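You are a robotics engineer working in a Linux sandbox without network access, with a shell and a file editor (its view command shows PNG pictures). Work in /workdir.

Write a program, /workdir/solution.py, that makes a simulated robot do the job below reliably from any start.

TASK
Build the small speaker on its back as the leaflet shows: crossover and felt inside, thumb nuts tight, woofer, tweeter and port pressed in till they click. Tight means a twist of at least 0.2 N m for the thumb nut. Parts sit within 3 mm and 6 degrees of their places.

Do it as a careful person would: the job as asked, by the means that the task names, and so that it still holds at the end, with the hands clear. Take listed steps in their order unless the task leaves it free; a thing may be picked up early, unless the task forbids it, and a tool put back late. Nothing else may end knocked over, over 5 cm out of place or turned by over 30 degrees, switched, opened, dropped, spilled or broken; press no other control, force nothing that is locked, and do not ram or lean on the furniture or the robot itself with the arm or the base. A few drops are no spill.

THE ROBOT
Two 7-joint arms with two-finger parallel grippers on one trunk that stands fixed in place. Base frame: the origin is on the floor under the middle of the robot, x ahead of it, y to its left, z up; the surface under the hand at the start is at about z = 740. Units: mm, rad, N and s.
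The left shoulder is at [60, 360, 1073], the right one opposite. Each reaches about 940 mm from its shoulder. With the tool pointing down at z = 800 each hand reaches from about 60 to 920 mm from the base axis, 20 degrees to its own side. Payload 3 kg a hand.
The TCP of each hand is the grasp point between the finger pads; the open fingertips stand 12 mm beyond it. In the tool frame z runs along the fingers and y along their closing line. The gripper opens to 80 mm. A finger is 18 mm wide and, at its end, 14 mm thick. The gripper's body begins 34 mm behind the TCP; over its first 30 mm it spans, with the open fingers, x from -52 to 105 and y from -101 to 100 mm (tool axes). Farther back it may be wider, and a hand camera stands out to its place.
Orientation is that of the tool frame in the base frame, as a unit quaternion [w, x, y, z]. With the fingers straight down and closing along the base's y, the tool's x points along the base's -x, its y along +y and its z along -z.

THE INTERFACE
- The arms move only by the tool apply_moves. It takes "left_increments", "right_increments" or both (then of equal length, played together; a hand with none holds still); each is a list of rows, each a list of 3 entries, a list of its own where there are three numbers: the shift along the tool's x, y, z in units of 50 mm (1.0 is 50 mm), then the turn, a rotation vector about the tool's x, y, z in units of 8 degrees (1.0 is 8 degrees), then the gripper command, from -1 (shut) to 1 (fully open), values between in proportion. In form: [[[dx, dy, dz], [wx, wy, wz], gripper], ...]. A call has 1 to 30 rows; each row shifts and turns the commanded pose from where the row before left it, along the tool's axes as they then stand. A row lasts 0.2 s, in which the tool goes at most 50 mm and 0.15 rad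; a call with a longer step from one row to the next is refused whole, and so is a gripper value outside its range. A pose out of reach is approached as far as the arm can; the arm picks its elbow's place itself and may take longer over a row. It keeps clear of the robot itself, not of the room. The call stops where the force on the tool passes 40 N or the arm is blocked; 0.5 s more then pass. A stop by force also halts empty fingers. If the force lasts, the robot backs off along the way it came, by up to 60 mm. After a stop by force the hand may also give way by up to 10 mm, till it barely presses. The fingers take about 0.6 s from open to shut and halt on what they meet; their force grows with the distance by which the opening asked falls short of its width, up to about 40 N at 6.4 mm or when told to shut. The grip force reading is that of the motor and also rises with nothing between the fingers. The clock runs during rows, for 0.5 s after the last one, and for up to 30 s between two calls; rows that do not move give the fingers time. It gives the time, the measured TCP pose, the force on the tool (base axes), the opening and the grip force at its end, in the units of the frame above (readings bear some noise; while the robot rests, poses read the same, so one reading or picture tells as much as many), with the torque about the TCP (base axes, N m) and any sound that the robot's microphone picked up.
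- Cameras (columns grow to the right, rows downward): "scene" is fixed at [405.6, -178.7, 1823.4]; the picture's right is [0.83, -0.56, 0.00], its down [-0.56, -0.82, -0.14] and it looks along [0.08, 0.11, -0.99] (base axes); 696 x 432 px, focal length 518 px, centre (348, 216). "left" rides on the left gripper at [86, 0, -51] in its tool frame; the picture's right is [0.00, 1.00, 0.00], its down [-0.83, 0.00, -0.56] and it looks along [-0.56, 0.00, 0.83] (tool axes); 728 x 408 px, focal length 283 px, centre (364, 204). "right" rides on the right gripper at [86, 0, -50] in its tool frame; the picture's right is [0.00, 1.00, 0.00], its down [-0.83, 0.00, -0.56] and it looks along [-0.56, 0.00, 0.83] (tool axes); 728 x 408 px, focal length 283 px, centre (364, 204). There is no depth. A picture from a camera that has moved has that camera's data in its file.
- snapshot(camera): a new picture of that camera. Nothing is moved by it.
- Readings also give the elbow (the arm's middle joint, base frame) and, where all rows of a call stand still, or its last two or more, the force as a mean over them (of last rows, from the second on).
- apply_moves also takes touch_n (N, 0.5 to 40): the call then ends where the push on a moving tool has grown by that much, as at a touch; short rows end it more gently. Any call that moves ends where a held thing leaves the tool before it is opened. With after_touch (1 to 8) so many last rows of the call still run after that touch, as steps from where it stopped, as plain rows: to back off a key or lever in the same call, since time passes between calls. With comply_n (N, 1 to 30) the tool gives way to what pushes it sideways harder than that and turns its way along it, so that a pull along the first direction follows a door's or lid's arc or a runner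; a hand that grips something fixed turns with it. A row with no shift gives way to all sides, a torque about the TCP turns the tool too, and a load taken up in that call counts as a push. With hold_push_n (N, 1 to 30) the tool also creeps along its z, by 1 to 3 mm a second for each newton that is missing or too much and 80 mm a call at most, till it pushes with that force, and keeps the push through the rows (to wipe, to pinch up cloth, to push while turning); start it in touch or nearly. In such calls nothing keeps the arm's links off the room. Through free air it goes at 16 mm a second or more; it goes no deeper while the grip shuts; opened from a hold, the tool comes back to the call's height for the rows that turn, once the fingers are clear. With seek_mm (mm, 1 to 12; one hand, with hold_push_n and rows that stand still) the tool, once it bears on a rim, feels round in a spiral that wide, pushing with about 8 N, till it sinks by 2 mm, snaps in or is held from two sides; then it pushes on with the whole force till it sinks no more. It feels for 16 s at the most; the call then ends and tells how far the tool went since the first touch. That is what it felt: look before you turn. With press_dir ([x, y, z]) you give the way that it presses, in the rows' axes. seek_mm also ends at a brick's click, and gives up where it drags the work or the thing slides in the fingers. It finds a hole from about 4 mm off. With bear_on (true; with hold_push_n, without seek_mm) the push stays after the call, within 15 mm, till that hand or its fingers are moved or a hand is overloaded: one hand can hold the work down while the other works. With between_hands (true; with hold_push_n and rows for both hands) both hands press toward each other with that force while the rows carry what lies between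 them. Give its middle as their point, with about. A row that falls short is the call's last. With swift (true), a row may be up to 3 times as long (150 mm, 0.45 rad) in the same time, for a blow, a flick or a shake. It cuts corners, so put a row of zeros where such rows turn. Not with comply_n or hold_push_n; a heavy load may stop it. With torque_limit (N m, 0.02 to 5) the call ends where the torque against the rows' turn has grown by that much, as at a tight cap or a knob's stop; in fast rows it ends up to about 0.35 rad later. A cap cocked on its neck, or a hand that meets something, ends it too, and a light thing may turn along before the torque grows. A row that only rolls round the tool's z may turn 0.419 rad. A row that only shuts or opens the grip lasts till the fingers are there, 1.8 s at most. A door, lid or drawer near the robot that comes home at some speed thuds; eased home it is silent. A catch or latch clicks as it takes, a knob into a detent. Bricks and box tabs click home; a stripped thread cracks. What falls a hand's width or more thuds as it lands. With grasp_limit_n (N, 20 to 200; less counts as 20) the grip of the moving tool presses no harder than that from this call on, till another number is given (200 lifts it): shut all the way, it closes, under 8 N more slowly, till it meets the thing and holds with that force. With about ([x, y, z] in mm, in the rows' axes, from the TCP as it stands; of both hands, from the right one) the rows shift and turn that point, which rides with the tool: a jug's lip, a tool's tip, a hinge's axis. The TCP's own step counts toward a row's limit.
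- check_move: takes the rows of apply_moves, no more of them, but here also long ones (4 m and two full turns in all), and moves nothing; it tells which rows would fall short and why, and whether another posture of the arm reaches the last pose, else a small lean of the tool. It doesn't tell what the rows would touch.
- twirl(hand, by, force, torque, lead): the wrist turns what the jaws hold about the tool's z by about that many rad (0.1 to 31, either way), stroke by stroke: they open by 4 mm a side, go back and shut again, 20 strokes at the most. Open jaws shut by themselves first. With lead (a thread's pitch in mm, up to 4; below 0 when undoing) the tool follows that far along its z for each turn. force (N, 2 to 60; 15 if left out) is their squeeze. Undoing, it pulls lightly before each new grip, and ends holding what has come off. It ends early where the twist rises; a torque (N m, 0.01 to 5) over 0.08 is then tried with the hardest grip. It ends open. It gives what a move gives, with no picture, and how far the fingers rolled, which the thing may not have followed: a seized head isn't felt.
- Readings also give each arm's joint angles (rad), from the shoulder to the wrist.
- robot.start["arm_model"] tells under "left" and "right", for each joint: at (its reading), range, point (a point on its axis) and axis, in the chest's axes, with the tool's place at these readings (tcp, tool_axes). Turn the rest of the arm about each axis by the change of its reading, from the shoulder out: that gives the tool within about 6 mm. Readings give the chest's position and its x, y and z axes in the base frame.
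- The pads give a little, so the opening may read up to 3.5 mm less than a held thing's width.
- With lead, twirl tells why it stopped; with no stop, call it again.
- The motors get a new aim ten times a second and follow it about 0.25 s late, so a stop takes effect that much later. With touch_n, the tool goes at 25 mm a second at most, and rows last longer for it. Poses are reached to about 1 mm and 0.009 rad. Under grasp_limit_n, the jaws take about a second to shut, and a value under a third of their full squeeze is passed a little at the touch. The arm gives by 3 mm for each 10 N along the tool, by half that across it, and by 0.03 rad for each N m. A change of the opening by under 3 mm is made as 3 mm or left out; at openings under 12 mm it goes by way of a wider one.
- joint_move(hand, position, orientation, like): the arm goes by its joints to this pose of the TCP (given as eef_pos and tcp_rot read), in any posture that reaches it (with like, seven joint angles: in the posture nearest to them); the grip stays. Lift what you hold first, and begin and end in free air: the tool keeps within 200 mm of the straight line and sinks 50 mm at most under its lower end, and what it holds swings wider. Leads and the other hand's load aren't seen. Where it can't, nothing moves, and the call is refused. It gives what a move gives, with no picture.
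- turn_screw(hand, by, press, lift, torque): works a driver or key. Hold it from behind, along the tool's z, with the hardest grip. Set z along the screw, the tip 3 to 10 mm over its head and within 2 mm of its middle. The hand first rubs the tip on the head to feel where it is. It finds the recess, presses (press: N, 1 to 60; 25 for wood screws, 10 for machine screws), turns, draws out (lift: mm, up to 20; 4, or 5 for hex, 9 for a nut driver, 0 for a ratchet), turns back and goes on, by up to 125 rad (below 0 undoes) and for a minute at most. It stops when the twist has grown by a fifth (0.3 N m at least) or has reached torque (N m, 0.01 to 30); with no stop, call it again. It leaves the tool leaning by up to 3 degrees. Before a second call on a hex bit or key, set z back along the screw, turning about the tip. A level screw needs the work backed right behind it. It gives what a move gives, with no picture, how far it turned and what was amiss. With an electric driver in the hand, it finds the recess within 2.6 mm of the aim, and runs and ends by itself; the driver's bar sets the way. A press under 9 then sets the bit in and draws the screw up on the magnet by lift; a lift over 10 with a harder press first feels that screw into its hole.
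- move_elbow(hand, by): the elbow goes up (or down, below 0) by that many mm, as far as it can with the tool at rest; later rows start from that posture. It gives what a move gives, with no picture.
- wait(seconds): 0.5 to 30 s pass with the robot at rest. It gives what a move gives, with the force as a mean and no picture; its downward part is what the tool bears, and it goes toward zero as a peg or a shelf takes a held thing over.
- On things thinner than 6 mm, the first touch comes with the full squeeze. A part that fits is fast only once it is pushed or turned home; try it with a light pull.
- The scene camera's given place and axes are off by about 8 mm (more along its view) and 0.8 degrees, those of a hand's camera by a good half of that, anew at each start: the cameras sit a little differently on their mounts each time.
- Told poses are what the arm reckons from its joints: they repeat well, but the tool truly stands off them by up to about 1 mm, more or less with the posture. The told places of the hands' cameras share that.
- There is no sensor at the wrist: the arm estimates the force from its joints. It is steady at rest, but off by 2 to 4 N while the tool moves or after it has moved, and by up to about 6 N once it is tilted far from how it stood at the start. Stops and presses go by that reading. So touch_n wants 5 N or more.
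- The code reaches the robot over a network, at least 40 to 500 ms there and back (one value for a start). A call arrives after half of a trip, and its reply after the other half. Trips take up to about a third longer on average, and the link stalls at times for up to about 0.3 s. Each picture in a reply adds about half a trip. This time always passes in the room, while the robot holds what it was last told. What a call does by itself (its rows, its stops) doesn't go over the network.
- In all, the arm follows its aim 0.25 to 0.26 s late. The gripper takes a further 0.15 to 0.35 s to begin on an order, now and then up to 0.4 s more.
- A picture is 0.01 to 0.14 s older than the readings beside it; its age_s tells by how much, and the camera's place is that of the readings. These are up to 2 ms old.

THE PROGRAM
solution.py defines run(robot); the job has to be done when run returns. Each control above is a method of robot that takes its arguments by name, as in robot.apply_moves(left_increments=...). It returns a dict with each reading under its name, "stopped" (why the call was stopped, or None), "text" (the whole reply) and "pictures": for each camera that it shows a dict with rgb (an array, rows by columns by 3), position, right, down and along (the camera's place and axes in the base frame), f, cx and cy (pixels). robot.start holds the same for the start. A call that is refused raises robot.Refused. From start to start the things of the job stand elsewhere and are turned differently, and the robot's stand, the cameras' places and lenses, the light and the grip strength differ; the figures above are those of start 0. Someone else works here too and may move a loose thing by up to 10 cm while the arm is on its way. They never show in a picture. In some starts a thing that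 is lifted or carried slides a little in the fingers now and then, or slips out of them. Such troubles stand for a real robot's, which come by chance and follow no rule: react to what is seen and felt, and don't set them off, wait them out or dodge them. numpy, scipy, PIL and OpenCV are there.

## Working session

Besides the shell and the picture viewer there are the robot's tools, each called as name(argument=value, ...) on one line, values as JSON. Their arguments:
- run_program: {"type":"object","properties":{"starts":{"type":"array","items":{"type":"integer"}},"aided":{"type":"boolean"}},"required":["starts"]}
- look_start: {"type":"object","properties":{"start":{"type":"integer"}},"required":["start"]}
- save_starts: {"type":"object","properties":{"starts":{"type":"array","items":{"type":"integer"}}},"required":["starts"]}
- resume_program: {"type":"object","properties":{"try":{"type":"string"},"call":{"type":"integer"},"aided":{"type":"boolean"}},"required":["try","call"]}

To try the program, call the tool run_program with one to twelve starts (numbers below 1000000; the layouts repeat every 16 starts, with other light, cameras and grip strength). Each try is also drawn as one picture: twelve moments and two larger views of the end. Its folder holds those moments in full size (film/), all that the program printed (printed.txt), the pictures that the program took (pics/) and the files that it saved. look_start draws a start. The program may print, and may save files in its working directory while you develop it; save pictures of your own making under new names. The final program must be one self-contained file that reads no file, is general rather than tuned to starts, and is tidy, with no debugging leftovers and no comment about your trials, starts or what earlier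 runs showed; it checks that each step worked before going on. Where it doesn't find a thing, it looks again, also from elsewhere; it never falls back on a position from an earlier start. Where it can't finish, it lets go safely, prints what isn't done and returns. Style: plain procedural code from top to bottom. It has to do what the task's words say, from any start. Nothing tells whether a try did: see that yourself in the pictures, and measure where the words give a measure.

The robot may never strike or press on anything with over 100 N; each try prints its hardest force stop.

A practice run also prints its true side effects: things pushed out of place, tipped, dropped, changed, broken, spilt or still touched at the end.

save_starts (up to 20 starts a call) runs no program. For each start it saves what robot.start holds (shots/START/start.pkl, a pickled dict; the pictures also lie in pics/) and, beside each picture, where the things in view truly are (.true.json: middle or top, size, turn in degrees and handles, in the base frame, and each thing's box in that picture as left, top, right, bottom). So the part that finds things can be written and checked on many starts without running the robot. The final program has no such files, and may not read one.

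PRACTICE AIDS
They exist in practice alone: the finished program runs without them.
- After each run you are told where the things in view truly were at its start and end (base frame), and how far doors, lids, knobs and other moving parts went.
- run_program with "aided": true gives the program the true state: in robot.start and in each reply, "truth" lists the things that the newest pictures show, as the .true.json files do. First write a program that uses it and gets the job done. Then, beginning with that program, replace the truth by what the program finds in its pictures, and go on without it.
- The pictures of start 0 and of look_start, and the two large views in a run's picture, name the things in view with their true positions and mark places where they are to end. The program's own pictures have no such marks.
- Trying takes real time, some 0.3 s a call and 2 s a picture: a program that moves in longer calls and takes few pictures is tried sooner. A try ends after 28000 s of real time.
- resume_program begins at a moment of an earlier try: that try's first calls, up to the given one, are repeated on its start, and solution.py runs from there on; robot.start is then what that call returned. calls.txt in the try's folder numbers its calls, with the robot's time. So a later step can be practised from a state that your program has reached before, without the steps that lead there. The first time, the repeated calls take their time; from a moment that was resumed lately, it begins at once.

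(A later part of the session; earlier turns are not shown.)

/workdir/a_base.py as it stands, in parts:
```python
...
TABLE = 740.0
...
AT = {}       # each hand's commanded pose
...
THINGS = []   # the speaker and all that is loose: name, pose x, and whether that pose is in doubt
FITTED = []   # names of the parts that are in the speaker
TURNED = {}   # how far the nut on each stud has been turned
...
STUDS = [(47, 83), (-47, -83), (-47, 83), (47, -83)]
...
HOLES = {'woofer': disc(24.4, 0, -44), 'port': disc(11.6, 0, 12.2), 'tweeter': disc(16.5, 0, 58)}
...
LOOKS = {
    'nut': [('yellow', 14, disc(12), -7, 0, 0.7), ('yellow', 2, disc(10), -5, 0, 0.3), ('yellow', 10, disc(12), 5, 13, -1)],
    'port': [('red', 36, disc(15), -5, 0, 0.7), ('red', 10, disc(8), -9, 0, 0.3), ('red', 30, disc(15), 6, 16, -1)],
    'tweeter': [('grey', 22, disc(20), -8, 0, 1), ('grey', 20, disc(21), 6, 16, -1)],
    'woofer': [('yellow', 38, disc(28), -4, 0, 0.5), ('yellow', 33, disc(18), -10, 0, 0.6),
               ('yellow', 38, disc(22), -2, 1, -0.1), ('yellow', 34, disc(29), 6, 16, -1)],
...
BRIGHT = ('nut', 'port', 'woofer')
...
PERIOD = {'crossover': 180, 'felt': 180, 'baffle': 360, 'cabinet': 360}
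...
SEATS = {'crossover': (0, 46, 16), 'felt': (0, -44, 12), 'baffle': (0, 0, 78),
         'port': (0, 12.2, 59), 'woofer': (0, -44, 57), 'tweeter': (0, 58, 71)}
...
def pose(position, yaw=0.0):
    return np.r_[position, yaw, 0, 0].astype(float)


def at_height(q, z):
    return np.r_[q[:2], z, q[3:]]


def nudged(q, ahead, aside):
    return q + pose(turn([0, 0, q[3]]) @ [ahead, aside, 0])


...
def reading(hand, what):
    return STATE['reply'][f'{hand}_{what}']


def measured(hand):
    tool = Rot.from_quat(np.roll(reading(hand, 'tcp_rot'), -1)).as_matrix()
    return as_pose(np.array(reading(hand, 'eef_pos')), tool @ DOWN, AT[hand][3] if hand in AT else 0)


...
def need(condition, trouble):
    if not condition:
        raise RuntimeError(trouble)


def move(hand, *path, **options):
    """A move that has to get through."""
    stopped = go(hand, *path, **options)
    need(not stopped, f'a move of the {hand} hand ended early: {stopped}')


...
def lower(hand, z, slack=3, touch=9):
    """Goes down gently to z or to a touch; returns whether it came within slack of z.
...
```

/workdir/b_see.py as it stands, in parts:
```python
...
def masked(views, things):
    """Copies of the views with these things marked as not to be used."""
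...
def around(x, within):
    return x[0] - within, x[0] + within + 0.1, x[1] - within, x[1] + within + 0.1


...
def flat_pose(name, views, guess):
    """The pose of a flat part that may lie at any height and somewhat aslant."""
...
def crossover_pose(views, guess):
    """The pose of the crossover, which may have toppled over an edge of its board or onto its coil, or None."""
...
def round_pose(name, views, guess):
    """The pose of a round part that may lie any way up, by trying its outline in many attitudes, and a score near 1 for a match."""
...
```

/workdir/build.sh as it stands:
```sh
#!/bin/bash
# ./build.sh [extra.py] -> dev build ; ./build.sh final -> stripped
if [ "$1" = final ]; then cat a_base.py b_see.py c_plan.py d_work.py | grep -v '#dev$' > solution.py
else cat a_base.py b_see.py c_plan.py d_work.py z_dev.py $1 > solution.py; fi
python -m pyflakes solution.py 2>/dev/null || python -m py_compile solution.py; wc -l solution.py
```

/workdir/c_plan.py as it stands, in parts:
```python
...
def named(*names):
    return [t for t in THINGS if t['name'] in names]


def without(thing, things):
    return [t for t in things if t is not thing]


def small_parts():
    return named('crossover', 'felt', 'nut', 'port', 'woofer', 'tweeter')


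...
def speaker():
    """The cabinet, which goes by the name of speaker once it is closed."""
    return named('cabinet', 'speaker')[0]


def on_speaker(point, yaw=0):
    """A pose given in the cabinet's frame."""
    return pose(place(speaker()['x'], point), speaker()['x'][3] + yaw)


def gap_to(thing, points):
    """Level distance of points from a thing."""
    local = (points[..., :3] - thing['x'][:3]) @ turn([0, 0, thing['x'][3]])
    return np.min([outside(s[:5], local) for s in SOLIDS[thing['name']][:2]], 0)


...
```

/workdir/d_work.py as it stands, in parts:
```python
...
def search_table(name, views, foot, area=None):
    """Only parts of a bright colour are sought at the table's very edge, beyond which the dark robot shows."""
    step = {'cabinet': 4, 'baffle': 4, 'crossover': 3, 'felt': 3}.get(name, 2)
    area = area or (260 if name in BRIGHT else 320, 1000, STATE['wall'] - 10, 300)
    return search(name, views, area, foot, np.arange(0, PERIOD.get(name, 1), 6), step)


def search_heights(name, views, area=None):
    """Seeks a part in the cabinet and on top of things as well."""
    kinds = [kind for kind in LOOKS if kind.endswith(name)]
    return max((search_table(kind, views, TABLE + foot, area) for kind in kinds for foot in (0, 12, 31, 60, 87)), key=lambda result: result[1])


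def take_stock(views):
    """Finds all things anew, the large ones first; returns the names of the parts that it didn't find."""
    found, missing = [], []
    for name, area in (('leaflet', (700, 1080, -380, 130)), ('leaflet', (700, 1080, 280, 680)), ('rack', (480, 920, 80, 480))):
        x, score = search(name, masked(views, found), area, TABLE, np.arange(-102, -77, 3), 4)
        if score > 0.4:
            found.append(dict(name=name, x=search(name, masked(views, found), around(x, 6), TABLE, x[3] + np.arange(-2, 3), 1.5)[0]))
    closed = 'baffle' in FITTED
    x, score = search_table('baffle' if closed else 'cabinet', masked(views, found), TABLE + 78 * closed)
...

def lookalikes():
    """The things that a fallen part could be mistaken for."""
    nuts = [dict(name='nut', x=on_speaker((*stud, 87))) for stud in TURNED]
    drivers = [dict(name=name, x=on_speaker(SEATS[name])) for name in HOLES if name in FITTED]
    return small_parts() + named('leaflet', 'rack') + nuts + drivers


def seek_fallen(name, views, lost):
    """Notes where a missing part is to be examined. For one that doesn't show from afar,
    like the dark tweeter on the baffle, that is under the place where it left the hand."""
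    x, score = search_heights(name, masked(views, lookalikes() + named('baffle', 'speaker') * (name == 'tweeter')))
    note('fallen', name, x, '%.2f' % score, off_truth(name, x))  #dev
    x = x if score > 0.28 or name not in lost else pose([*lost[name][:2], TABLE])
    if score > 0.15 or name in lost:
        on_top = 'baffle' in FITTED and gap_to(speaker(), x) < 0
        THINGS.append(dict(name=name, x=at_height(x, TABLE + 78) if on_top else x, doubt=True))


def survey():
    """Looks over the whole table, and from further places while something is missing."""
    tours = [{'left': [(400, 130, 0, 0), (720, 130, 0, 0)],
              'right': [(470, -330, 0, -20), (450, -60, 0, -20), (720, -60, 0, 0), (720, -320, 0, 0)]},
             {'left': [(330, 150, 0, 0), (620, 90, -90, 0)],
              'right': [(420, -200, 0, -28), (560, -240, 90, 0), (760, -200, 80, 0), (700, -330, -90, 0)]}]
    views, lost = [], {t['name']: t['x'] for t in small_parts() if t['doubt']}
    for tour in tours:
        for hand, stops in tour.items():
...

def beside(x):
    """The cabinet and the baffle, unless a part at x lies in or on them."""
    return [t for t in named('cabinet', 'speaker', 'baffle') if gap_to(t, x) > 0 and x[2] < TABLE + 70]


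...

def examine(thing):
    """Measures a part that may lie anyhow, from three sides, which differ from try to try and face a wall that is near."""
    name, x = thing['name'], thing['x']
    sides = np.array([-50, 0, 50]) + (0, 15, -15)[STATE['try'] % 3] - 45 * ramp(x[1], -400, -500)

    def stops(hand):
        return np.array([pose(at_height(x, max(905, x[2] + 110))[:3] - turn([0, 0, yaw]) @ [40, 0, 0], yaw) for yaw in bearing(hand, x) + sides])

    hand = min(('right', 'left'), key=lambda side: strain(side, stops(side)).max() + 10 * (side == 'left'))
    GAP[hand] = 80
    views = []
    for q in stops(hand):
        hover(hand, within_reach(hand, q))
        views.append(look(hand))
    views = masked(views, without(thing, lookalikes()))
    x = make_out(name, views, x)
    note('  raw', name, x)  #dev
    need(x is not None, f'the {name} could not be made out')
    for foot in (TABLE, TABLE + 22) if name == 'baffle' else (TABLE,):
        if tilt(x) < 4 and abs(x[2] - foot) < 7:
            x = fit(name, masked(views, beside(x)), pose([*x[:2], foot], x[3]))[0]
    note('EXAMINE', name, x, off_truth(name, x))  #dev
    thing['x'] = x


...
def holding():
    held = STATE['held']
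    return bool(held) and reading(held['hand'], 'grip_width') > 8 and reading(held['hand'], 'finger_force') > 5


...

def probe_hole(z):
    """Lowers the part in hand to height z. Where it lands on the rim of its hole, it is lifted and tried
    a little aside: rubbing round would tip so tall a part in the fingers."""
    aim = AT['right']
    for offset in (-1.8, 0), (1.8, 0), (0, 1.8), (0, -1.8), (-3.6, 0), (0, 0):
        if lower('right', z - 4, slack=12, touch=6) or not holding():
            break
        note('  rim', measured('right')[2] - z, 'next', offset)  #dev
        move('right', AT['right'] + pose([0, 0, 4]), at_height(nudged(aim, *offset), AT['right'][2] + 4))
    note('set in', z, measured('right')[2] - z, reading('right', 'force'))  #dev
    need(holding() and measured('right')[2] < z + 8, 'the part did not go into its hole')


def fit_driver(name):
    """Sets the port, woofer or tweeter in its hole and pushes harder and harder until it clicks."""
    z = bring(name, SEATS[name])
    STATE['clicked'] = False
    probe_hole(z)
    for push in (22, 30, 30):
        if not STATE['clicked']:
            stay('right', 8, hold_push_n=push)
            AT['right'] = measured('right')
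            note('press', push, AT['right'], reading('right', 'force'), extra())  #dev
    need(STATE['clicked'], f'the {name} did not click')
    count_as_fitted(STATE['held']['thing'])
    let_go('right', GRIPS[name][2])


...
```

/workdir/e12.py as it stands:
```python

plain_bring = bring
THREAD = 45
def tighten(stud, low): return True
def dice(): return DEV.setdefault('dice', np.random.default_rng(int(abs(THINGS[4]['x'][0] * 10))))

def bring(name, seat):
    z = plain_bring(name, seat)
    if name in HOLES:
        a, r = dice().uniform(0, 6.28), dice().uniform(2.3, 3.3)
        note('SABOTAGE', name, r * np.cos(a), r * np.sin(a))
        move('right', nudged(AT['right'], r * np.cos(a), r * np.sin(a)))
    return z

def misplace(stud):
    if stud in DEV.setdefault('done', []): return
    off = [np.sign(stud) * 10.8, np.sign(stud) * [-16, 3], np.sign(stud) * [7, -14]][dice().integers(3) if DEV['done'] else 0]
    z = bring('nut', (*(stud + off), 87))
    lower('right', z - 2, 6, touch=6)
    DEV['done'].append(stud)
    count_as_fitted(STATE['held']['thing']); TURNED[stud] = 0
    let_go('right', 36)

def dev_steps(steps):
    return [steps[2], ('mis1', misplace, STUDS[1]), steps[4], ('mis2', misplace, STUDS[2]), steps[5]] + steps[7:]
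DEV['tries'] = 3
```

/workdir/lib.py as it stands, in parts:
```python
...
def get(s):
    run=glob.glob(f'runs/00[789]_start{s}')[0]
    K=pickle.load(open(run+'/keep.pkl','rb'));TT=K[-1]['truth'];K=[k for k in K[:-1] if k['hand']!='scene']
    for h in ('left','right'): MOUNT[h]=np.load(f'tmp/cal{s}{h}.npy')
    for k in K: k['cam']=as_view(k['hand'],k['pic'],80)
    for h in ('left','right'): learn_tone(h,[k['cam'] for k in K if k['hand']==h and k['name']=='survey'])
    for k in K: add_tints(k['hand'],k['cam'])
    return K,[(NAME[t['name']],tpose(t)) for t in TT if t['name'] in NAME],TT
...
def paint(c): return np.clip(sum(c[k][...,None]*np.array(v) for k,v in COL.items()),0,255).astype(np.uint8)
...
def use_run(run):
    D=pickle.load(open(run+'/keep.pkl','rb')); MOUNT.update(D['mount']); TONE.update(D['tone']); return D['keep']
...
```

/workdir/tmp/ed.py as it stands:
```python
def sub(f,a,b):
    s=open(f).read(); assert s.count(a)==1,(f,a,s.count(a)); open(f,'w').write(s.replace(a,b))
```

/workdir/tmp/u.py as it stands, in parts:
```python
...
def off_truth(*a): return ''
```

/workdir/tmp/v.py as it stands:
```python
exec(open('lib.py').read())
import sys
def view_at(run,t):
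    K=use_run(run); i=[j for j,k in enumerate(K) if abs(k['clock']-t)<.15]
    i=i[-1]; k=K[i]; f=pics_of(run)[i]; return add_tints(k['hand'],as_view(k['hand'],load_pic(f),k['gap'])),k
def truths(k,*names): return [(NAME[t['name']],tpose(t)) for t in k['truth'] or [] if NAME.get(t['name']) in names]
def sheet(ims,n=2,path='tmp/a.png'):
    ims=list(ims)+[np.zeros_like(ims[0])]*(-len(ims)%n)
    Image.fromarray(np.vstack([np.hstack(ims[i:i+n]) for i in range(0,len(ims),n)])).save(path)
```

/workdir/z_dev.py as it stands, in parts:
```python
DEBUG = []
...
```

```bash
cd /workdir && for s in 354 357; do echo == $s; grep -v "   pic\|hover\|stock\|stroke" runs/055_start$s/log.txt | awk '$1>100' | cut -c1-230 | tail -48; done
```

```text
== 354
 105.0 STEP thumb nut 2
 108.6 find baffle [641.9 -95.9 818.  267.3] from guess [-0.3  0.1  0.   0.3] score 0.45 match 0.75 err [-1.1  0.1  0.5  0.3] tilt 0
 108.6 find nut [552.7 -38.5 833.  267.3] from guess [-8.5  6.5  0.   0. ] score 0.68 match 0.47 err [ 1.7 -5.5  6.   0. ] tilt 0
 108.6 TROUBLE thumb nut 2 the nut is not on its stud
 137.7 wall -548.0
 174.2 wall -548.0
 174.2 fallen nut [550. -34. 827.   0.   0.   0.] 0.89 [-1. -1.  0.  0.] tilt 0
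 191.1 find baffle [641.1 -94.7 818.  267.4] from guess [-0.8  1.2  0.   0.1] score 0.95 match 0.89 err [-1.9  1.3  0.5  0.4] tilt 0
 201.7   heights nut [550. -32. 827.   0.   0.   0.] 0.89 guess [550. -34. 818.   0.   0.   0.]
 201.7   raw nut [550.8 -32.5 825.3   0.    0.2   0.4]
 201.7 EXAMINE nut [550.8 -32.5 825.3   0.    0.2   0.4] [-0.2  0.4 -1.7  0. ] tilt 0
 201.7 relocate nut [550.8 -32.5 825.3   0.    0.2   0.4]  9.7 left [550.8 -32.6 839.8 -44.8  -0.    0.1] 10.1
 225.0 picked nut left [550.8 -32.6 839.8 -44.8  -0.    0.1] err [-0.1  0.1  0.3  0.4  0.   0.1] width 23.5 [0.0, 0.1, 2.0]
 236.9 put down nut [430.  155.  754.8 -29.8  -0.1  -0.4] z 753.1 [-1.5, 0.3, 0.3]
 258.1   heights nut [430. 153. 740.   0.   0.   0.] 0.91 guess [430. 155. 740.  15.   0.   0.]
 258.1   raw nut [429.7 153.8 738.4   0.    0.3   0.7]
 258.1 EXAMINE nut [429.1 153.4 740.    0.    0.    0. ] [-1.9  0.4  0.   0. ] tilt 0
 258.1 STEP thumb nut 2
 273.8 find baffle [640.9 -95.1 818.  267.5] from guess [-0.2 -0.3  0.   0.1] score 0.92 match 0.89 err [-2.1  0.9  0.5  0.5] tilt 0
 284.0 find nut [ 458.3 -102.8  740.     0. ] from guess [0.3 1.2 0.  0. ] score 0.73 match 0.96 err [-0.7  0.2  0.   0. ] tilt 0
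 288.1 picked nut right [ 458.3 -102.8  754.5   35.    -0.    -0. ] err [ 0.6 -0.5  0.   0.   0.1 -0.1] width 23.2 [1.2, -0.6, 0.9]
 288.1 in hand nut [ 458.6 -103.3  740.4    0.     0.     0. ] moved [-0.2 -0.2  0.   0.   0.   0. ] match 1.00 sunk 0.32 err [-1.4  0.7  0.4  0. ] tilt 1
 290.4    EXTRA right ['heard: thud', 'stopped in row 8 (right hand): the held thing left the tool; the commanded pose is now the measured one']
 290.4 TROUBLE thumb nut 2 a move of the right hand ended early: stopped in row 8 (right hand): the held thing left the tool; the commanded pose is now the measured one
 322.6 wall -546.0
 332.2 find baffle [641.2 -94.9 818.  267.5] from guess [ 0.2  0.1  0.  -0. ] score 0.93 match 0.88 err [-1.8  1.1  0.5  0.5] tilt 0
 344.5   heights nut [ 458. -104.  740.    0.    0.    0.] 0.93 guess [ 458. -104.  740.    0.    0.    0.]
 344.5   raw nut [ 458.9 -102.9  738.3    0.     0.1    1.2]
 344.5 EXAMINE nut [ 458.2 -103.5  740.     0.     0.     0. ] [-1.8  0.5  0.  -0. ] tilt 0
 344.5 STEP thumb nut 2
 358.5 find baffle [641.4 -95.2 818.  267.5] from guess [ 0.2 -0.2  0.   0. ] score 0.97 match 0.89 err [-1.6  0.8  0.5  0.5] tilt 0
 368.9 find nut [ 458.5 -103.5  740.     0. ] from guess [ 0.3 -0.   0.   0. ] score 0.74 match 0.96 err [-1.5  0.5  0.  -0. ] tilt 0
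 373.8 picked nut right [ 458.5 -103.5  754.5   35.    -0.    -0. ] err [-0.4 -0.1  0.1  0.2  0.2  0.1] width 22.6 [1.1, 0.2, 0.9]
 373.8 in hand nut [ 458.6 -103.   739.9    0.     0.     0. ] moved [0.3 0.2 0.  0.  0.  0. ] match 0.95 sunk 0.32 err [-0.4 -0.  -0.1 -0. ] tilt 0
 375.8    MOVED thumb nut [ 459. -103.  747.] -> [519. -90. 752.] yaw -31.0 -176.0 tilt 90 hands [ 429.9  380.  1050. ] [ 458.2 -103.8  851.7]
 375.8    EXTRA right ['stopped in row 6 (right hand): the held thing left the tool; the commanded pose is now the measured one']
 375.8 TROUBLE thumb nut 2 a move of the right hand ended early: stopped in row 6 (right hand): the held thing left the tool; the commanded pose is now the measured one
== 357
 210.5   raw nut [586.9 -48.1 827.7   0.    0.9   0.3]
 210.5 EXAMINE nut [586.9 -48.1 827.7   0.    0.9   0.3] [ 0.8 -0.2  0.7 -0. ] tilt 0
 210.5 relocate nut [586.9 -48.1 827.7   0.    0.9   0.3]  9.6 left [586.7 -48.2 842.2 -45.6   0.2   0.1] 10.1
 234.1 picked nut left [586.7 -48.2 842.2 -45.6   0.2   0.1] err [-0.1  0.2  0.8 -0.  -0.1 -0.1] width 23.5 [-0.5, 0.9, 0.9]
 246.4    SLID thumb nut [  1.    0.1  -0.5 -11.9   0. ] tilt 0.0 at [445.5 126.4 755.5 -30.7  -0.6  -0.3]
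 246.4 put down nut [445.1 125.  755.4 -30.6  -0.6  -0.3] z 755.5 [-1.7, -0.7, 2.6]
 268.8   heights nut [445. 127. 740.   0.   0.   0.] 0.91 guess [445. 125. 740.  15.   0.   0.]
 268.8   raw nut [445.2 127.2 741.5   0.    0.2   1.3]
 268.8 EXAMINE nut [445.5 127.4 740.    0.    0.    0. ] [ 0.5  0.4  0.  -0. ] tilt 0
 268.8 STEP thumb nut 2
 284.2 find baffle [ 674.5 -116.1  818.   263.9] from guess [ 0.1 -0.1  0.   0. ] score 0.95 match 0.87 err [ 1.5 -0.1  0.5 -0.1] tilt 0
 295.6 find nut [445.4 126.9 740.    0. ] from guess [-0.1 -0.6  0.   0. ] score 0.79 match 0.95 err [ 0.4 -0.1  0.  -0. ] tilt 0
 300.7 picked nut right [445.4 126.9 754.5  50.   -0.   -0. ] err [-0.1 -0.5  0.2 -0.3 -0.1 -0. ] width 22.6 [-1.7, -1.3, -1.1]
 300.7 in hand nut [445.2 126.7 740.1   0.    0.    0. ] moved [-0.3 -0.3  0.   0.   0.   0. ] match 0.91 sunk 0.25 err [ 0.2  0.7  0.1 -0. ] tilt 0
 310.6 in hand nut [596.9 -60.3 852.5  50.    0.    0. ] moved [0.  0.1 0.  0.  0.  0. ] match 0.83 sunk 0.29 err [-0.1 -0.3  0.5 -0. ] tilt 0
 310.6 find baffle [ 673.3 -116.3  818.   263.7] from guess [-1.2 -0.2  0.  -0.2] score 0.41 match 0.60 err [ 0.3 -0.3  0.5 -0.3] tilt 0
 317.0 set in 847.8 -0.1999999999999318 [-0.7, -1.3, 1.4]
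 323.0 find baffle [ 672.6 -115.4  818.   263.6] from guess [-0.6  0.9  0.  -0.1] score 0.41 match 0.68 err [-0.4  0.6  0.5 -0.4] tilt 0
 323.0 find nut [595.6 -60.2 833.  263.6] from guess [ 0.2 -0.8  0.   0. ] score 0.78 match 0.99 err [-0.4  0.8  0.   0. ] tilt 0
 327.7 screw [595.6 -60.2 842.5 100.    0.    0. ] 100 -35.0 nut [ 0.7 -1. ] foot 833.0 | baffle [673.0, -116.0] yaw -96.0 | rel -7.0
 332.7 STEP mis2
 338.3 find baffle [ 674.3 -115.3  818.   263.5] from guess [ 1.6  0.1  0.  -0. ] score 0.94 match 0.87 err [ 1.3  0.7  0.5 -0.5] tilt 0
 350.2 find nut [562.1  -1.  740.    0. ] from guess [-1.9 -1.   0.   0. ] score 0.80 match 0.95 err [ 0.1  0.   0.  -0. ] tilt 0
 355.1 picked nut right [562.1  -1.  754.5  80.   -0.   -0. ] err [ 0.1  0.5 -0.3  0.  -0.1  0.2] width 24.0 [-1.3, -1.7, 0.9]
 355.1 in hand nut [562.1  -1.3 740.2   0.    0.    0. ] moved [-0.2 -1.   0.   0.   0.   0. ] match 0.96 sunk 0.24 err [ 0.1 -0.3  0.2 -0. ] tilt 0
 357.9    MOVED thumb nut [562.  -1. 747.] -> [596. -61. 840.] yaw 31.0 -147.0 tilt 0 hands [ 429.9  380.1 1050.1] [562.1  -0.9 899.7]
 361.1    MOVED thumb nut [596. -61. 840.] -> [780.  -2. 747.] yaw -147.0 85.0 tilt 0 hands [ 430.   380.1 1050. ] [773.8 -67.8 900. ]
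 361.1    MOVED thumb nut [562.  -1. 893.] -> [596. -61. 840.] yaw 31.0 -147.0 tilt 0 hands [ 430.   380.1 1050. ] [773.8 -67.8 900. ]
 363.2 in hand nut [773.6 -68.5 852.   20.    0.    0. ] moved [-0.1  0.   0.   0.   0.   0. ] match 0.85 sunk 0.21 err [-0.4 -0.5 -0.  -0. ] tilt 0
 363.2 find baffle [ 673.4 -115.4  818.   263.6] from guess [-0.8 -0.1  0.   0. ] score 0.49 match 0.72 err [ 0.4  0.6  0.5 -0.4] tilt 0
 372.4 STEP thumb nut 3
 376.7 find baffle [ 673.3 -115.   818.   263.5] from guess [-0.1  0.3  0.  -0.1] score 0.58 match 0.71 err [ 0.3  1.   0.5 -0.5] tilt 0
 376.7 find nut [769.  -73.1 833.  263.5] from guess [7.9 4.6 0.  0. ] score 0.47 match 0.23 err [-5.  -4.1  6.   0. ] tilt 0
 376.7 TROUBLE thumb nut 3 the nut is not on its stud
 405.9 wall -550.0
 444.3 wall -552.0
 444.3 fallen nut [774. -66. 827.   0.   0.   0.] 0.56 [0. 3. 0. 0.] tilt 0
 458.5 find baffle [ 673.9 -115.2  818.   263.5] from guess [ 0.6 -0.2  0.   0. ] score 0.95 match 0.87 err [ 0.9  0.8  0.5 -0.5] tilt 0
 470.2   heights nut [772. -70. 827.   0.   0.   0.] 0.23 guess [774. -66. 818.   0.   0.   0.]
 470.2   raw nut None
 470.2 TROUBLE thumb nut 3 the nut could not be made out
 506.1 wall -550.0
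 546.2 wall -550.0
 546.2 fallen nut [774. -66. 827.   0.   0.   0.] 0.58 [0. 3. 0. 0.] tilt 0
 560.4 find baffle [ 674.1 -115.6  818.   263.6] from guess [ 0.2 -0.3  0.   0. ] score 0.95 match 0.85 err [ 1.1  0.4  0.5 -0.4] tilt 0
 571.1   heights nut [780. -44. 800.   0.   0.   0.] 0.53 guess [774. -66. 818.   0.   0.   0.]
 571.1   raw nut None
 571.1 TROUBLE thumb nut 3 the nut could not be made out
```

```bash
cd /workdir && for s in 355 356; do echo == $s; awk '/STEP port/{p=1} p' runs/055_start$s/log.txt | grep -v "   pic\|hover\|stock\|stroke\|picked" | cut -c1-200 | head -52; done
```

```text
== 355
 706.4 STEP port
 712.4 find baffle [ 682.7 -145.3  818.    73.2] from guess [-0.6  0.6  0.   0.5] score 0.77 match 0.77 err [-1.3 -0.3  0.5  0.2] tilt 0
 722.2 find port [ 460.6 -144.5  740.     0. ] from guess [ 0.6 -0.5  0.   0. ] score 0.86 match 0.70 err [-1.4 -0.5  0.   0. ] tilt 0
 728.3 in hand port [ 460.4 -144.5  740.     0.     0.     0. ] moved [0.7 0.4 0.  0.  0.  0. ] match 0.56 sunk 0.33 err [-1.6 -1.5 -0.   0. ] tilt 1
 736.6 in hand port [ 670.4 -141.1  852.   -46.8    0.     0. ] moved [-0.2 -0.   0.   0.   0.   0. ] match 0.63 sunk 0.30 err [-1.6 -0.1 -0.  -0. ] tilt 1
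 736.6 find baffle [ 683.1 -145.   818.    73.2] from guess [ 0.4  0.3  0.  -0. ] score 0.60 match 0.74 err [-0.9 -0.   0.5  0.2] tilt 0
 739.6 SABOTAGE port 2.825361316018566 -0.20140505699800032
 745.8   rim 27.700000000000045 next (-1.8, 0)
 749.9 set in 841.5 1.1000000000000227 [0.0, 0.4, 0.5]
 752.4    EXTRA right ['heard: snap']
 752.4 press 22 [ 671.4 -141.5  841.2  -17.     0.1    0.2] [-6.2, -1.2, 21.6] ['heard: snap']
 756.2 STEP woofer
 760.4 find baffle [ 683.6 -145.7  818.    73.1] from guess [ 0.5 -0.7  0.  -0.1] score 0.84 match 0.72 err [-1.4 -0.7  0.5  0.1] tilt 0
 772.0 find woofer [678.5  94.9 740.    0. ] from guess [ 0.5 -1.1  0.   0. ] score 0.94 match 0.86 err [-1.5 -1.1  0.   0. ] tilt 0
 778.3 in hand woofer [677.6  95.3 740.6   0.    0.    0. ] moved [-0.4 -0.1  0.   0.   0.   0. ] match 0.45 sunk 0.24 err [-2.4 -1.7  0.6  0. ] tilt 0
 786.9 in hand woofer [ 726.2 -158.7  851.7  -51.9    0.     0. ] moved [ 0.1 -0.1  0.   0.   0.   0. ] match 0.55 sunk 0.28 err [-1.8  0.3  0.7  0. ] tilt 0
 786.9 find baffle [ 683.5 -145.6  818.    73.4] from guess [-0.1  0.1  0.   0.3] score 0.45 match 0.57 err [-1.5 -0.6  0.5  0.4] tilt 0
 790.1 SABOTAGE woofer 2.451804728160653 -1.5083828273248787
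 794.9 set in 840.2 2.099999999999909 [-2.2, 0.4, 0.2]
 797.4 press 22 [ 727.  -158.7  842.   -16.6    0.2    0.3] [-11.8, 0.0, 21.3] []
 800.0    EXTRA right ['heard: snap']
 800.0 press 30 [ 726.6 -158.5  840.7  -16.7    0.2    0.1] [-15.8, 0.0, 29.0] ['heard: snap']
 803.9 STEP tweeter
 807.5 find baffle [ 684.7 -146.2  818.    72.8] from guess [ 1.2 -0.7  0.  -0.6] score 0.85 match 0.57 err [-1.3 -1.2  0.5 -0.2] tilt 0
 807.5 relocate tweeter [768. 102. 740.   0.   0.   0.]  10.5 left [768.  102.  764.   49.3   0.    0.1] 15.4
 823.0 find tweeter [771.5 102.8 740.    0. ] from guess [3.5 0.8 0.  0. ] score 0.90 match 0.70 err [-1.5 -1.2  0.   0. ] tilt 0
 845.3 put down tweeter [565.   65.  764.  -25.7   0.1  -0. ] z 764.0 [1.0, 1.2, 2.8]
 864.3 find tweeter [565.1  63.1 740.  -75. ] from guess [ 0.1 -1.9  0.   0. ] score 0.91 match 0.65 err [-1.9 -1.9  0.   0. ] tilt 0
 870.8 in hand tweeter [565.2  63.1 740.3 -75.    0.    0. ] moved [0.5 0.1 0.  0.  0.  0. ] match 0.64 sunk 0.23 err [-0.8 -1.9  0.3  0. ] tilt 0
 880.1 in hand tweeter [ 627.8 -129.1  852.4 -132.2    0.     0. ] moved [-0.6  0.1  0.   0.   0.   0. ] match 0.53 sunk 0.23 err [-2.2 -0.1  0.4 -0. ] tilt 0
 880.1 find baffle [ 685.2 -145.9  818.    73. ] from guess [0.5 0.3 0.  0.2] score 0.42 match 0.60 err [-0.8 -0.9  0.5  0. ] tilt 0
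 882.9 SABOTAGE tweeter 1.7443789117047017 2.414158843286186
 889.2   rim 16.399999999999977 next (-1.8, 0)
 894.8   rim 15.899999999999977 next (1.8, 0)
 900.3   rim 15.799999999999955 next (0, 1.8)
 905.9   rim 15.200000000000045 next (0, -1.8)
 911.4    SLID tweeter [ 0.3 -0.4 -0.3 -0.4  4. ] tilt 4.0 at [ 632.4 -128.3  856.8  -16.9   -0.1   -0.3]
 911.4   rim 14.799999999999955 next (-3.6, 0)
 916.9   rim 15.399999999999977 next (0, 0)
 918.3 set in 842.0 19.200000000000045 [-1.9, 1.0, -0.7]
 918.3 TROUBLE tweeter the part did not go into its hole
 933.4 put down tweeter [564.9  65.3 771.   40.   -0.   -0. ] z 771.0 [-0.5, 1.1, 1.1]
 969.0 wall -598.0
 977.2 find baffle [ 685.  -146.3  818.    72.8] from guess [-0.2 -0.4  0.  -0.2] score 0.85 match 0.59 err [-1.  -1.3  0.5 -0.2] tilt 0
 992.9   heights tweeter [566.  70. 740.   0.   0.   0.] 0.90 guess [564.  70. 740.   0.   0.   0.]
 992.9   raw tweeter [566.7  68.9 739.    0.    0.1  -2. ]
 992.9 EXAMINE tweeter [566.3  69.5 740.    0.    0.    0. ] [-1.7 -0.5  0.  -0. ] tilt 0
 992.9 STEP tweeter
1008.0 find baffle [ 684.9 -146.4  818.    72.9] from guess [-0.2 -0.1  0.   0.1] score 0.85 match 0.59 err [-1.1 -1.4  0.5 -0.1] tilt 0
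1018.2 find tweeter [565.8  68.9 740.    0. ] from guess [-0.4 -0.6  0.   0. ] score 0.90 match 0.65 err [-2.2 -1.1  0.  -0. ] tilt 0
1024.6 in hand tweeter [566.2  69.1 740.    0.    0.    0. ] moved [1.  0.6 0.  0.  0.  0. ] match 0.53 sunk 0.23 err [-0.8 -1.9 -0.  -0. ] tilt 0
1034.0 in hand tweeter [ 628.9 -129.1  851.4  -57.1    0.     0. ] moved [-0.4 -0.   0.   0.   0.   0. ] match 0.52 sunk 0.22 err [-2.1 -0.1  0.4  0. ] tilt 0
== 356
 753.2 STEP port
 757.4 find baffle [637.7 -85.  818.  275.5] from guess [0.4 0.4 0.  0. ] score 0.95 match 0.84 err [ 0.7  1.   0.5 -0.5] tilt 0
 768.2 find port [699.   49.4 740.    0. ] from guess [ 1.  -0.6  0.   0. ] score 0.85 match 0.85 err [1.  0.4 0.  0. ] tilt 0
 774.3 in hand port [699.4  50.1 740.3   0.    0.    0. ] moved [ 0.2 -0.2  0.   0.   0.   0. ] match 0.65 sunk 0.34 err [0.4 1.1 0.3 0. ] tilt 0
 783.1 in hand port [649.4 -83.2 852.5  70.5   0.    0. ] moved [ 0.2 -0.3  0.   0.   0.   0. ] match 0.66 sunk 0.33 err [ 0.4 -0.2  0.5 -0. ] tilt 0
 783.1 find baffle [637.2 -85.1 818.  275.5] from guess [-0.5 -0.1  0.  -0. ] score 0.51 match 0.88 err [ 0.2  0.9  0.5 -0.5] tilt 0
 786.4 SABOTAGE port 1.8111848162248343 2.3557923575962767
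 792.8   rim 28.300000000000068 next (-1.8, 0)
 798.5   rim 28.100000000000023 next (1.8, 0)
 804.2   rim 28.100000000000023 next (0, 1.8)
 809.9   rim 28.200000000000045 next (0, -1.8)
 813.9 set in 841.4 1.3000000000000682 [-0.3, -0.4, -2.0]
 816.4    EXTRA right ['heard: snap']
 816.4 press 22 [649.7 -84.3 841.3   5.4   0.2   0. ] [-8.6, -7.5, 21.4] ['heard: snap']
 820.4 STEP woofer
 824.0 find baffle [638.8 -84.7 818.  275.5] from guess [1.6 0.4 0.  0. ] score 0.95 match 0.68 err [ 0.8  0.3  0.5 -0.5] tilt 0
 834.0 find woofer [435.4  44.8 740.    0. ] from guess [-0.6  0.8  0.   0. ] score 0.92 match 0.88 err [0.4 0.8 0.  0. ] tilt 0
 840.4 in hand woofer [435.3  44.5 740.4   0.    0.    0. ] moved [ 0.  -0.1  0.   0.   0.   0. ] match 0.90 sunk 0.21 err [0.3 0.5 0.4 0. ] tilt 0
 848.7 in hand woofer [595.4 -88.1 851.  -39.5   0.    0. ] moved [-0.1 -0.   0.   0.   0.   0. ] match 0.90 sunk 0.29 err [ 0.4  0.9 -0.  -0. ] tilt 1
 848.7 find baffle [639.  -84.8 818.  275.5] from guess [ 0.2 -0.1  0.   0. ] score 0.53 match 0.87 err [ 1.   0.2  0.5 -0.5] tilt 0
 851.9 SABOTAGE woofer 2.5104711376024773 1.3627675674571291
 859.0   rim 10.799999999999955 next (-1.8, 0)
 864.7   rim 8.100000000000023 next (1.8, 0)
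 870.1   rim 11.5 next (0, 1.8)
 875.7   rim 9.399999999999977 next (0, -1.8)
 878.9 set in 841.0 1.2000000000000455 [-0.6, 0.0, -2.9]
 881.5    EXTRA right ['heard: snap']
 881.5 press 22 [596.6 -87.9 840.2   5.7   0.2   0.2] [-11.9, -5.3, 19.5] ['heard: snap']
 885.6 STEP tweeter
 889.2 find baffle [640.7 -83.2 818.  275.2] from guess [ 1.8  1.5  0.  -0.4] score 0.80 match 0.65 err [0.7 0.8 0.5 0.2] tilt 0
 899.1 find tweeter [625.8 104.8 740.    0. ] from guess [-0.2  0.8  0.   0. ] score 0.88 match 0.64 err [0.8 0.8 0.  0. ] tilt 0
 905.2 in hand tweeter [625.3 104.1 740.6   0.    0.    0. ] moved [-0.7 -0.6  0.   0.   0.   0. ] match 0.66 sunk 0.34 err [0.3 0.1 0.6 0. ] tilt 0
 913.9 in hand tweeter [698.3 -77.5 853.7 -34.8   0.    0. ] moved [-0.  -0.1  0.   0.   0.   0. ] match 0.62 sunk 0.31 err [ 0.3  0.5  0.7 -0. ] tilt 0
 913.9 find baffle [642.4 -83.3 818.  275.1] from guess [ 1.6 -0.1  0.  -0. ] score 0.50 match 0.47 err [2.4 0.7 0.5 0.1] tilt 0
 916.8 SABOTAGE tweeter -0.9704371518507154 3.074754041783403
 923.3   rim 16.100000000000023 next (-1.8, 0)
 928.8   rim 15.899999999999977 next (1.8, 0)
 934.4   rim 15.899999999999977 next (0, 1.8)
 940.1   rim 15.699999999999932 next (0, -1.8)
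 945.6   rim 15.399999999999977 next (-3.6, 0)
 951.2   rim 15.5 next (0, 0)
 952.5 set in 840.6 19.100000000000023 [0.3, 0.8, -3.9]
 952.5 TROUBLE tweeter the part did not go into its hole
 966.2 put down tweeter [610.7  95.6 769.6  40.   -0.   -0. ] z 769.6 [0.9, 0.7, -0.9]
1006.1 wall -548.0
1016.3 find baffle [641.7 -83.3 818.  275.2] from guess [-0.7 -0.   0.   0.1] score 0.89 match 0.63 err [1.7 0.7 0.5 0.2] tilt 0
1030.0   heights tweeter [608.  94. 740.   0.   0.   0.] 0.95 guess [608.  94. 740.   0.   0.   0.]
1030.0   raw tweeter [608.7  93.8 740.8   0.    0.5  -1.9]
1030.0 EXAMINE tweeter [608.9  94.6 740.    0.    0.    0. ] [ 0.9  0.6  0.  -0. ] tilt 0
1030.0 STEP tweeter
1043.5 find baffle [641.  -83.5 818.  275.2] from guess [-0.7 -0.2  0.   0. ] score 0.88 match 0.63 err [1.  0.5 0.5 0.2] tilt 0
1053.8 find tweeter [609.3  94.7 740.    0. ] from guess [0.4 0.1 0.  0. ] score 0.85 match 0.65 err [ 1.3  0.7  0.  -0. ] tilt 0
```

```bash
cd /workdir && grep "   pic" runs/055_start357/log.txt | awk '$1>440 && $1<475'; cat > tmp/g11.py <<'EOF'
exec(open('tmp/v.py').read())
R = 'runs/055_start357'; K = use_run(R)
ts = [k['clock'] for k in K if 459 < k['clock'] < 471]
vs = [view_at(R, t) for t in ts]; k = vs[-1][1]; vs = [v for v, _ in vs]
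THINGS[:] = k['things']; FITTED[:] = k['fitted']; TURNED[STUDS[1]] = 45
thing = [t for t in THINGS if t.get('doubt')][-1]; print(thing, [(t['name'], t['x'][:3]) for t in THINGS])
ms = masked(vs, without(thing, lookalikes()))
sheet([np.clip(v['image'] * (0.5 + 0.8 * v['open'][..., None]), 0, 255).astype(np.uint8) for v in ms] + [paint(ms[1])], 2)
print(round_pose('nut', ms, thing['x'])); print(DEBUG)
print(round_pose('nut', vs, thing['x'])); print(DEBUG)
EOF
python tmp/g11.py
```

```text
 444.3    pic 55 right [ 700. -330. 1040.  -90.    0.    0.]
 458.5    pic 56 right [ 648.5 -112.2  960.    -6.5    0.     0. ]
 462.5    pic 57 right [744.6 -38.9 928.  -42.6   0.    0. ]
 465.7    pic 58 right [734.3 -71.1 928.    7.4   0.    0. ]
 470.2    pic 59 right [752.4 -99.7 928.   57.4   0.    0. ]
{'name': 'nut', 'x': array([774., -66., 818.,   0.,   0.,   0.]), 'doubt': True} [('leaflet', array([ 824. , -172.5,  740. ])), ('leaflet', array([840., 496., 740.])), ('rack', array([672., 308., 740.])), ('speaker', array([ 673.89, -115.25,  740.  ])), ('woofer', array([598., 120., 740.])), ('crossover', array([491.,  20., 740.])), ('felt', array([713.,  98., 740.])), ('port', array([ 450., -154.,  740.])), ('tweeter', array([810.,  96., 740.])), ('nut', array([ 380., -234.,  740.])), ('nut', array([782.,  -2., 740.])), ('rest', array([ 640., -292.,  740.])), ('nut', array([774., -66., 818.]))]
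(array([752.43, -36.8 , 839.9 ,   0.  ,  61.35,  65.53]), np.float64(0.1028533263433547))
[(array([744.93, -29.68, 798.77,   0.  ,  -2.4 , -13.5 ]), np.float64(-0.05389054162161688)), (array([749.87, -23.47, 801.85,   0.  ,  16.1 ,  30.74]), np.float64(-0.08072676239713081)), (array([752.43, -36.8 , 839.9 ,   0.  ,  61.35,  65.53]), np.float64(0.1028533263433547)), (array([735.85, -63.55, 832.25,   0.  ,  13.21, 127.32]), np.float64(-0.2050546819513494)), (array([742.9 , -26.01, 820.48,   0.  , 182.85, -29.69]), np.float64(-0.19997798065044195))]
(array([773.54, -68.21, 827.79,   0.  ,   0.26,   0.61]), np.float64(1.2089349695003075))
[(array([773.54, -68.21, 827.79,   0.  ,   0.26,   0.61]), np.float64(1.2089349695003075)), (array([779.05, -71.86, 828.92,   0.  ,  33.71, -23.63]), np.float64(0.512511239430261)), (array([788.29, -48.45, 831.02,   0.  ,  54.58,  72.4 ]), np.float64(0.3034487735357567)), (array([ 767.31,  -70.79,  843.2 ,    0.  , -124.69,  -51.58]), np.float64(0.35642109462193083)), (array([773.48, -68.39, 845.86,   0.  , 179.81,   2.65]), np.float64(0.4432814488215753))]
```

View /workdir/tmp/a.png

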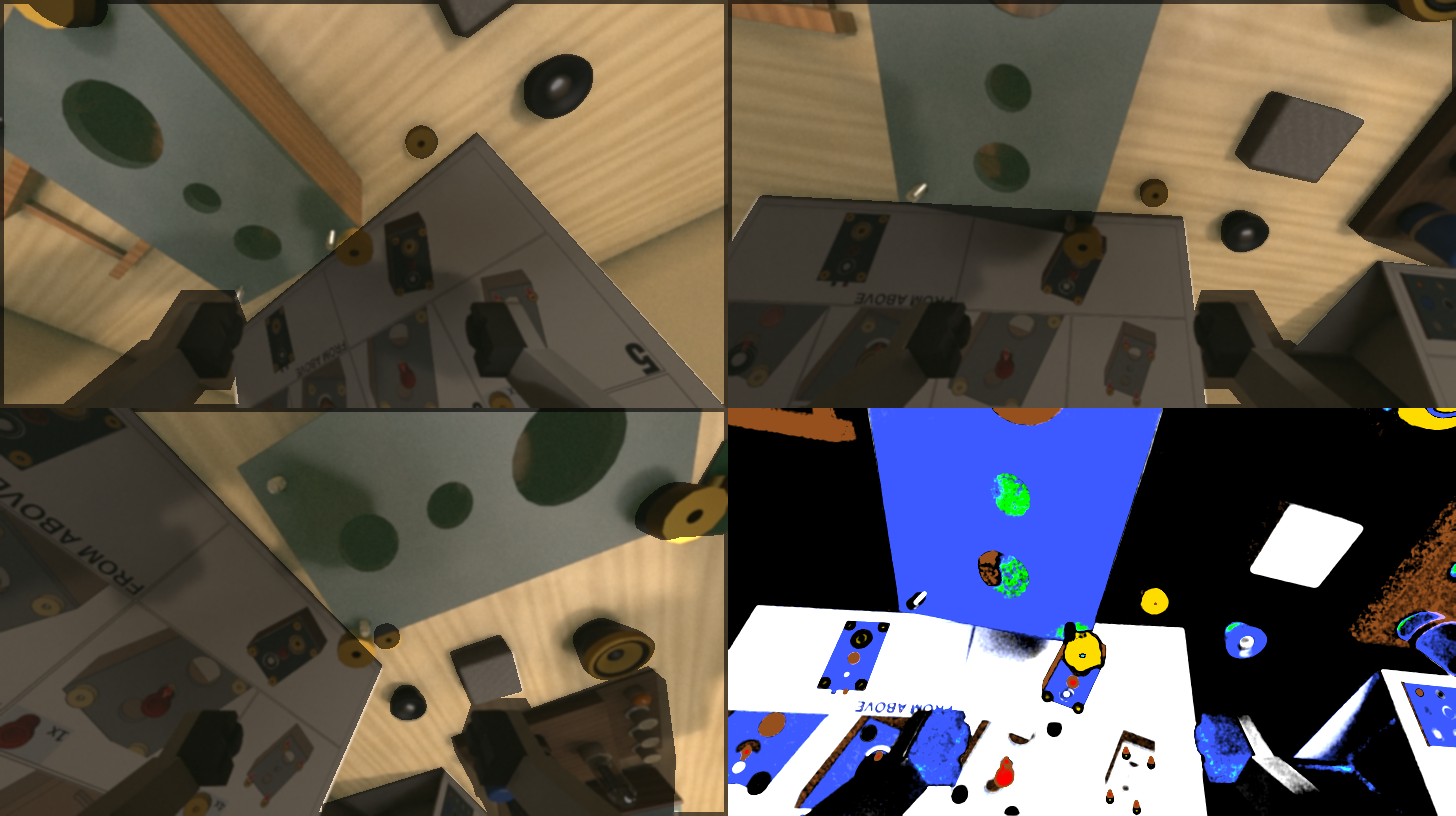

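```bash
cd /workdir && python - <<'EOF'
exec(open('tmp/ed.py').read())
f = 'd_work.py'
s = open(f).read()
a = s.index('def search_heights('); b = s.index('def take_stock(')
s = s[:a] + s[b:]
a = s.index('def lookalikes('); b = s.index('def survey(')
s = s[:a] + '''def lookalikes(thing, z):
    """The things that a fallen part at height z could be mistaken for. On top of the speaker it is clear of the leaflets."""
    nuts = [dict(name='nut', x=on_speaker((*stud, 87))) for stud in TURNED]
    drivers = [dict(name=name, x=on_speaker(SEATS[name])) for name in HOLES if name in FITTED]
    return without(thing, small_parts()) + nuts + drivers + (named('leaflet', 'rack') if z < TABLE + 70 else [])


def search_heights(thing, views, area=None):
    """Seeks a part in the cabinet and on top of things as well."""
    levels = [(TABLE + foot, area) for foot in (0, 12, 31, 60)] + [(TABLE + 87, around(speaker()['x'], 115))]
    return max((search_table(kind, masked(views, lookalikes(thing, z)), z, part) for z, part in levels
                for kind in LOOKS if kind.endswith(thing['name'])), key=lambda result: result[1])


def seek_fallen(name, views, lost):
    """Notes where a missing part is to be examined. For one that doesn't show from afar,
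    like the dark tweeter on the baffle, that is under the place where it left the hand."""
    thing = dict(name=name, doubt=True)
    x, score = search_heights(thing, masked(views, named('baffle', 'speaker') * (name == 'tweeter')))
    note('fallen', name, x, '%.2f' % score, off_truth(name, x))  #dev
    x = x if score > 0.28 or name not in lost else pose([*lost[name][:2], TABLE])
    if score > 0.15 or name in lost:
        on_top = 'baffle' in FITTED and gap_to(speaker(), x) < 0
        THINGS.append(dict(thing, x=at_height(x, TABLE + 87) if on_top else x))


''' + s[b:]
a = s.index('def beside('); b = s.index('def examine(')
s = s[:a] + '''def apart_from_others(thing, views, x):
    """The views without what could be taken for a part at x, nor the cabinet or baffle beside which it lies."""
    beside = [t for t in named('cabinet', 'speaker', 'baffle') if gap_to(t, x) > 0 and x[2] < TABLE + 70]
    return masked(views, lookalikes(thing, x[2]) + beside)


def make_out(thing, views):
    """The pose of a part that may lie anyhow, or None. From afar, a part on top of something can seem
    to lie on the table behind it, so a bright one is also sought by its colour at all heights."""
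    name, guess = thing['name'], thing['x']
    if name in PERIOD:
        views = apart_from_others(thing, views, guess)
        return crossover_pose(views, guess) if name == 'crossover' else flat_pose(name, views, guess)
    seen, score = search_heights(thing, views, around(guess, 110))
    note('  heights', name, seen, '%.2f' % score, 'guess', guess)  #dev
    elsewhere = name in BRIGHT and score > 0.3 and np.linalg.norm((seen - guess)[:3]) > 20
    starts = [guess, seen] if elsewhere else [guess]
    x, score = max((round_pose(name, apart_from_others(thing, views, x), x) for x in starts), key=lambda result: result[1])
    return x if score > 0.45 else None


''' + s[b:]
open(f, 'w').write(s)
sub(f, '''    """Measures a part that may lie anyhow, from three sides, which differ''', '''    """Measures a part from three sides, which differ''')
sub(f, '''    views = masked(views, without(thing, lookalikes()))
    x = make_out(name, views, x)
''', '''    x = make_out(thing, views)
''')
sub(f, '''masked(views, beside(x)), pose''', '''apart_from_others(thing, views, x), pose''')
s = open(f).read()
a = s.index('def probe_hole('); b = s.index('def fit_driver(')
s = s[:a] + '''def probe_hole(z):
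    """Lowers the part in hand to height z. Where it lands on the rim of its hole, it is lifted and tried
    a little aside: rubbing round would tip so tall a part in the fingers."""
    aim = AT['right']
    ring = list(np.radians([180, 60, 300, 120, 240, 0]))
    while not lower('right', z - 4, slack=12, touch=6) and holding() and ring:
        angle, lifted = ring.pop(0), AT['right'] + pose([0, 0, 4])
        note('  rim', measured('right')[2] - z, 'next', np.degrees(angle))  #dev
        move('right', lifted, at_height(nudged(aim, 2.3 * np.cos(angle), 2.3 * np.sin(angle)), lifted[2]))
    note('set in', z, measured('right')[2] - z, reading('right', 'force'))  #dev
    need(holding() and measured('right')[2] < z + 8, 'the part did not go into its hole')


''' + s[b:]
open(f, 'w').write(s)
EOF
cat > tmp/g11.py <<'EOF'
exec(open('tmp/v.py').read())
def note(*a): print(*a)
R = 'runs/055_start357'; K = use_run(R)
for lo, hi in (459, 471), (561, 572):
    ts = [k['clock'] for k in K if lo < k['clock'] < hi]
    vs = [view_at(R, t) for t in ts]; k = vs[-1][1]; vs = [v for v, _ in vs]
    THINGS[:] = k['things']; FITTED[:] = k['fitted']; TURNED[STUDS[1]] = 45
    thing = [t for t in THINGS if t.get('doubt')][-1]
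    print(make_out(thing, vs))
ts = [k['clock'] for k in K if 378 < k['clock'] < 445]
vs = [view_at(R, t)[0] for t in ts]; THINGS.pop(); seek_fallen('nut', vs, {}); print(THINGS[-1])
EOF
python tmp/g11.py; grep -n "lookalikes" *.py | grep -v "^solution"
```

```text
  heights nut [772.89 -68.25 827.     0.     0.     0.  ] 0.87 guess [774. -66. 818.   0.   0.   0.]
[773.56 -68.23 827.79   0.     0.31   0.53]
  heights nut [773.08 -68.58 827.     0.     0.     0.  ] 0.87 guess [774. -66. 818.   0.   0.   0.]
[773.59 -68.48 827.76   0.     0.16  -0.23]
fallen nut [775.08 -68.58 827.     0.     0.     0.  ] 0.78 None
{'name': 'nut', 'doubt': True, 'x': array([775.08, -68.58, 827.  ,   0.  ,   0.  ,   0.  ])}
d_work.py:41:def lookalikes(thing, z):
d_work.py:51:    return max((search_table(kind, masked(views, lookalikes(thing, z)), z, part) for z, part in levels
d_work.py:119:    return masked(views, lookalikes(thing, x[2]) + beside)
```

```bash
cd /workdir && python - <<'EOF'
exec(open('tmp/ed.py').read())
sub('d_work.py', 'at_height(x, TABLE + 87) if on_top', 'at_height(x, TABLE + 78) if on_top')
sub('e12.py', "DEV['tries'] = 3", "DEV['tries'] = 5")
sub('e12.py', "return [steps[2], ('mis1', misplace, STUDS[1]), steps[4], ('mis2', misplace, STUDS[2]), steps[5]] + steps[7:]", "return [steps[2], ('mis1', misplace, STUDS[0]), steps[3], ('mis2', misplace, STUDS[3]), steps[6]] + steps[7:]")
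EOF
./build.sh e12.py
```

```text
1734 solution.py
```

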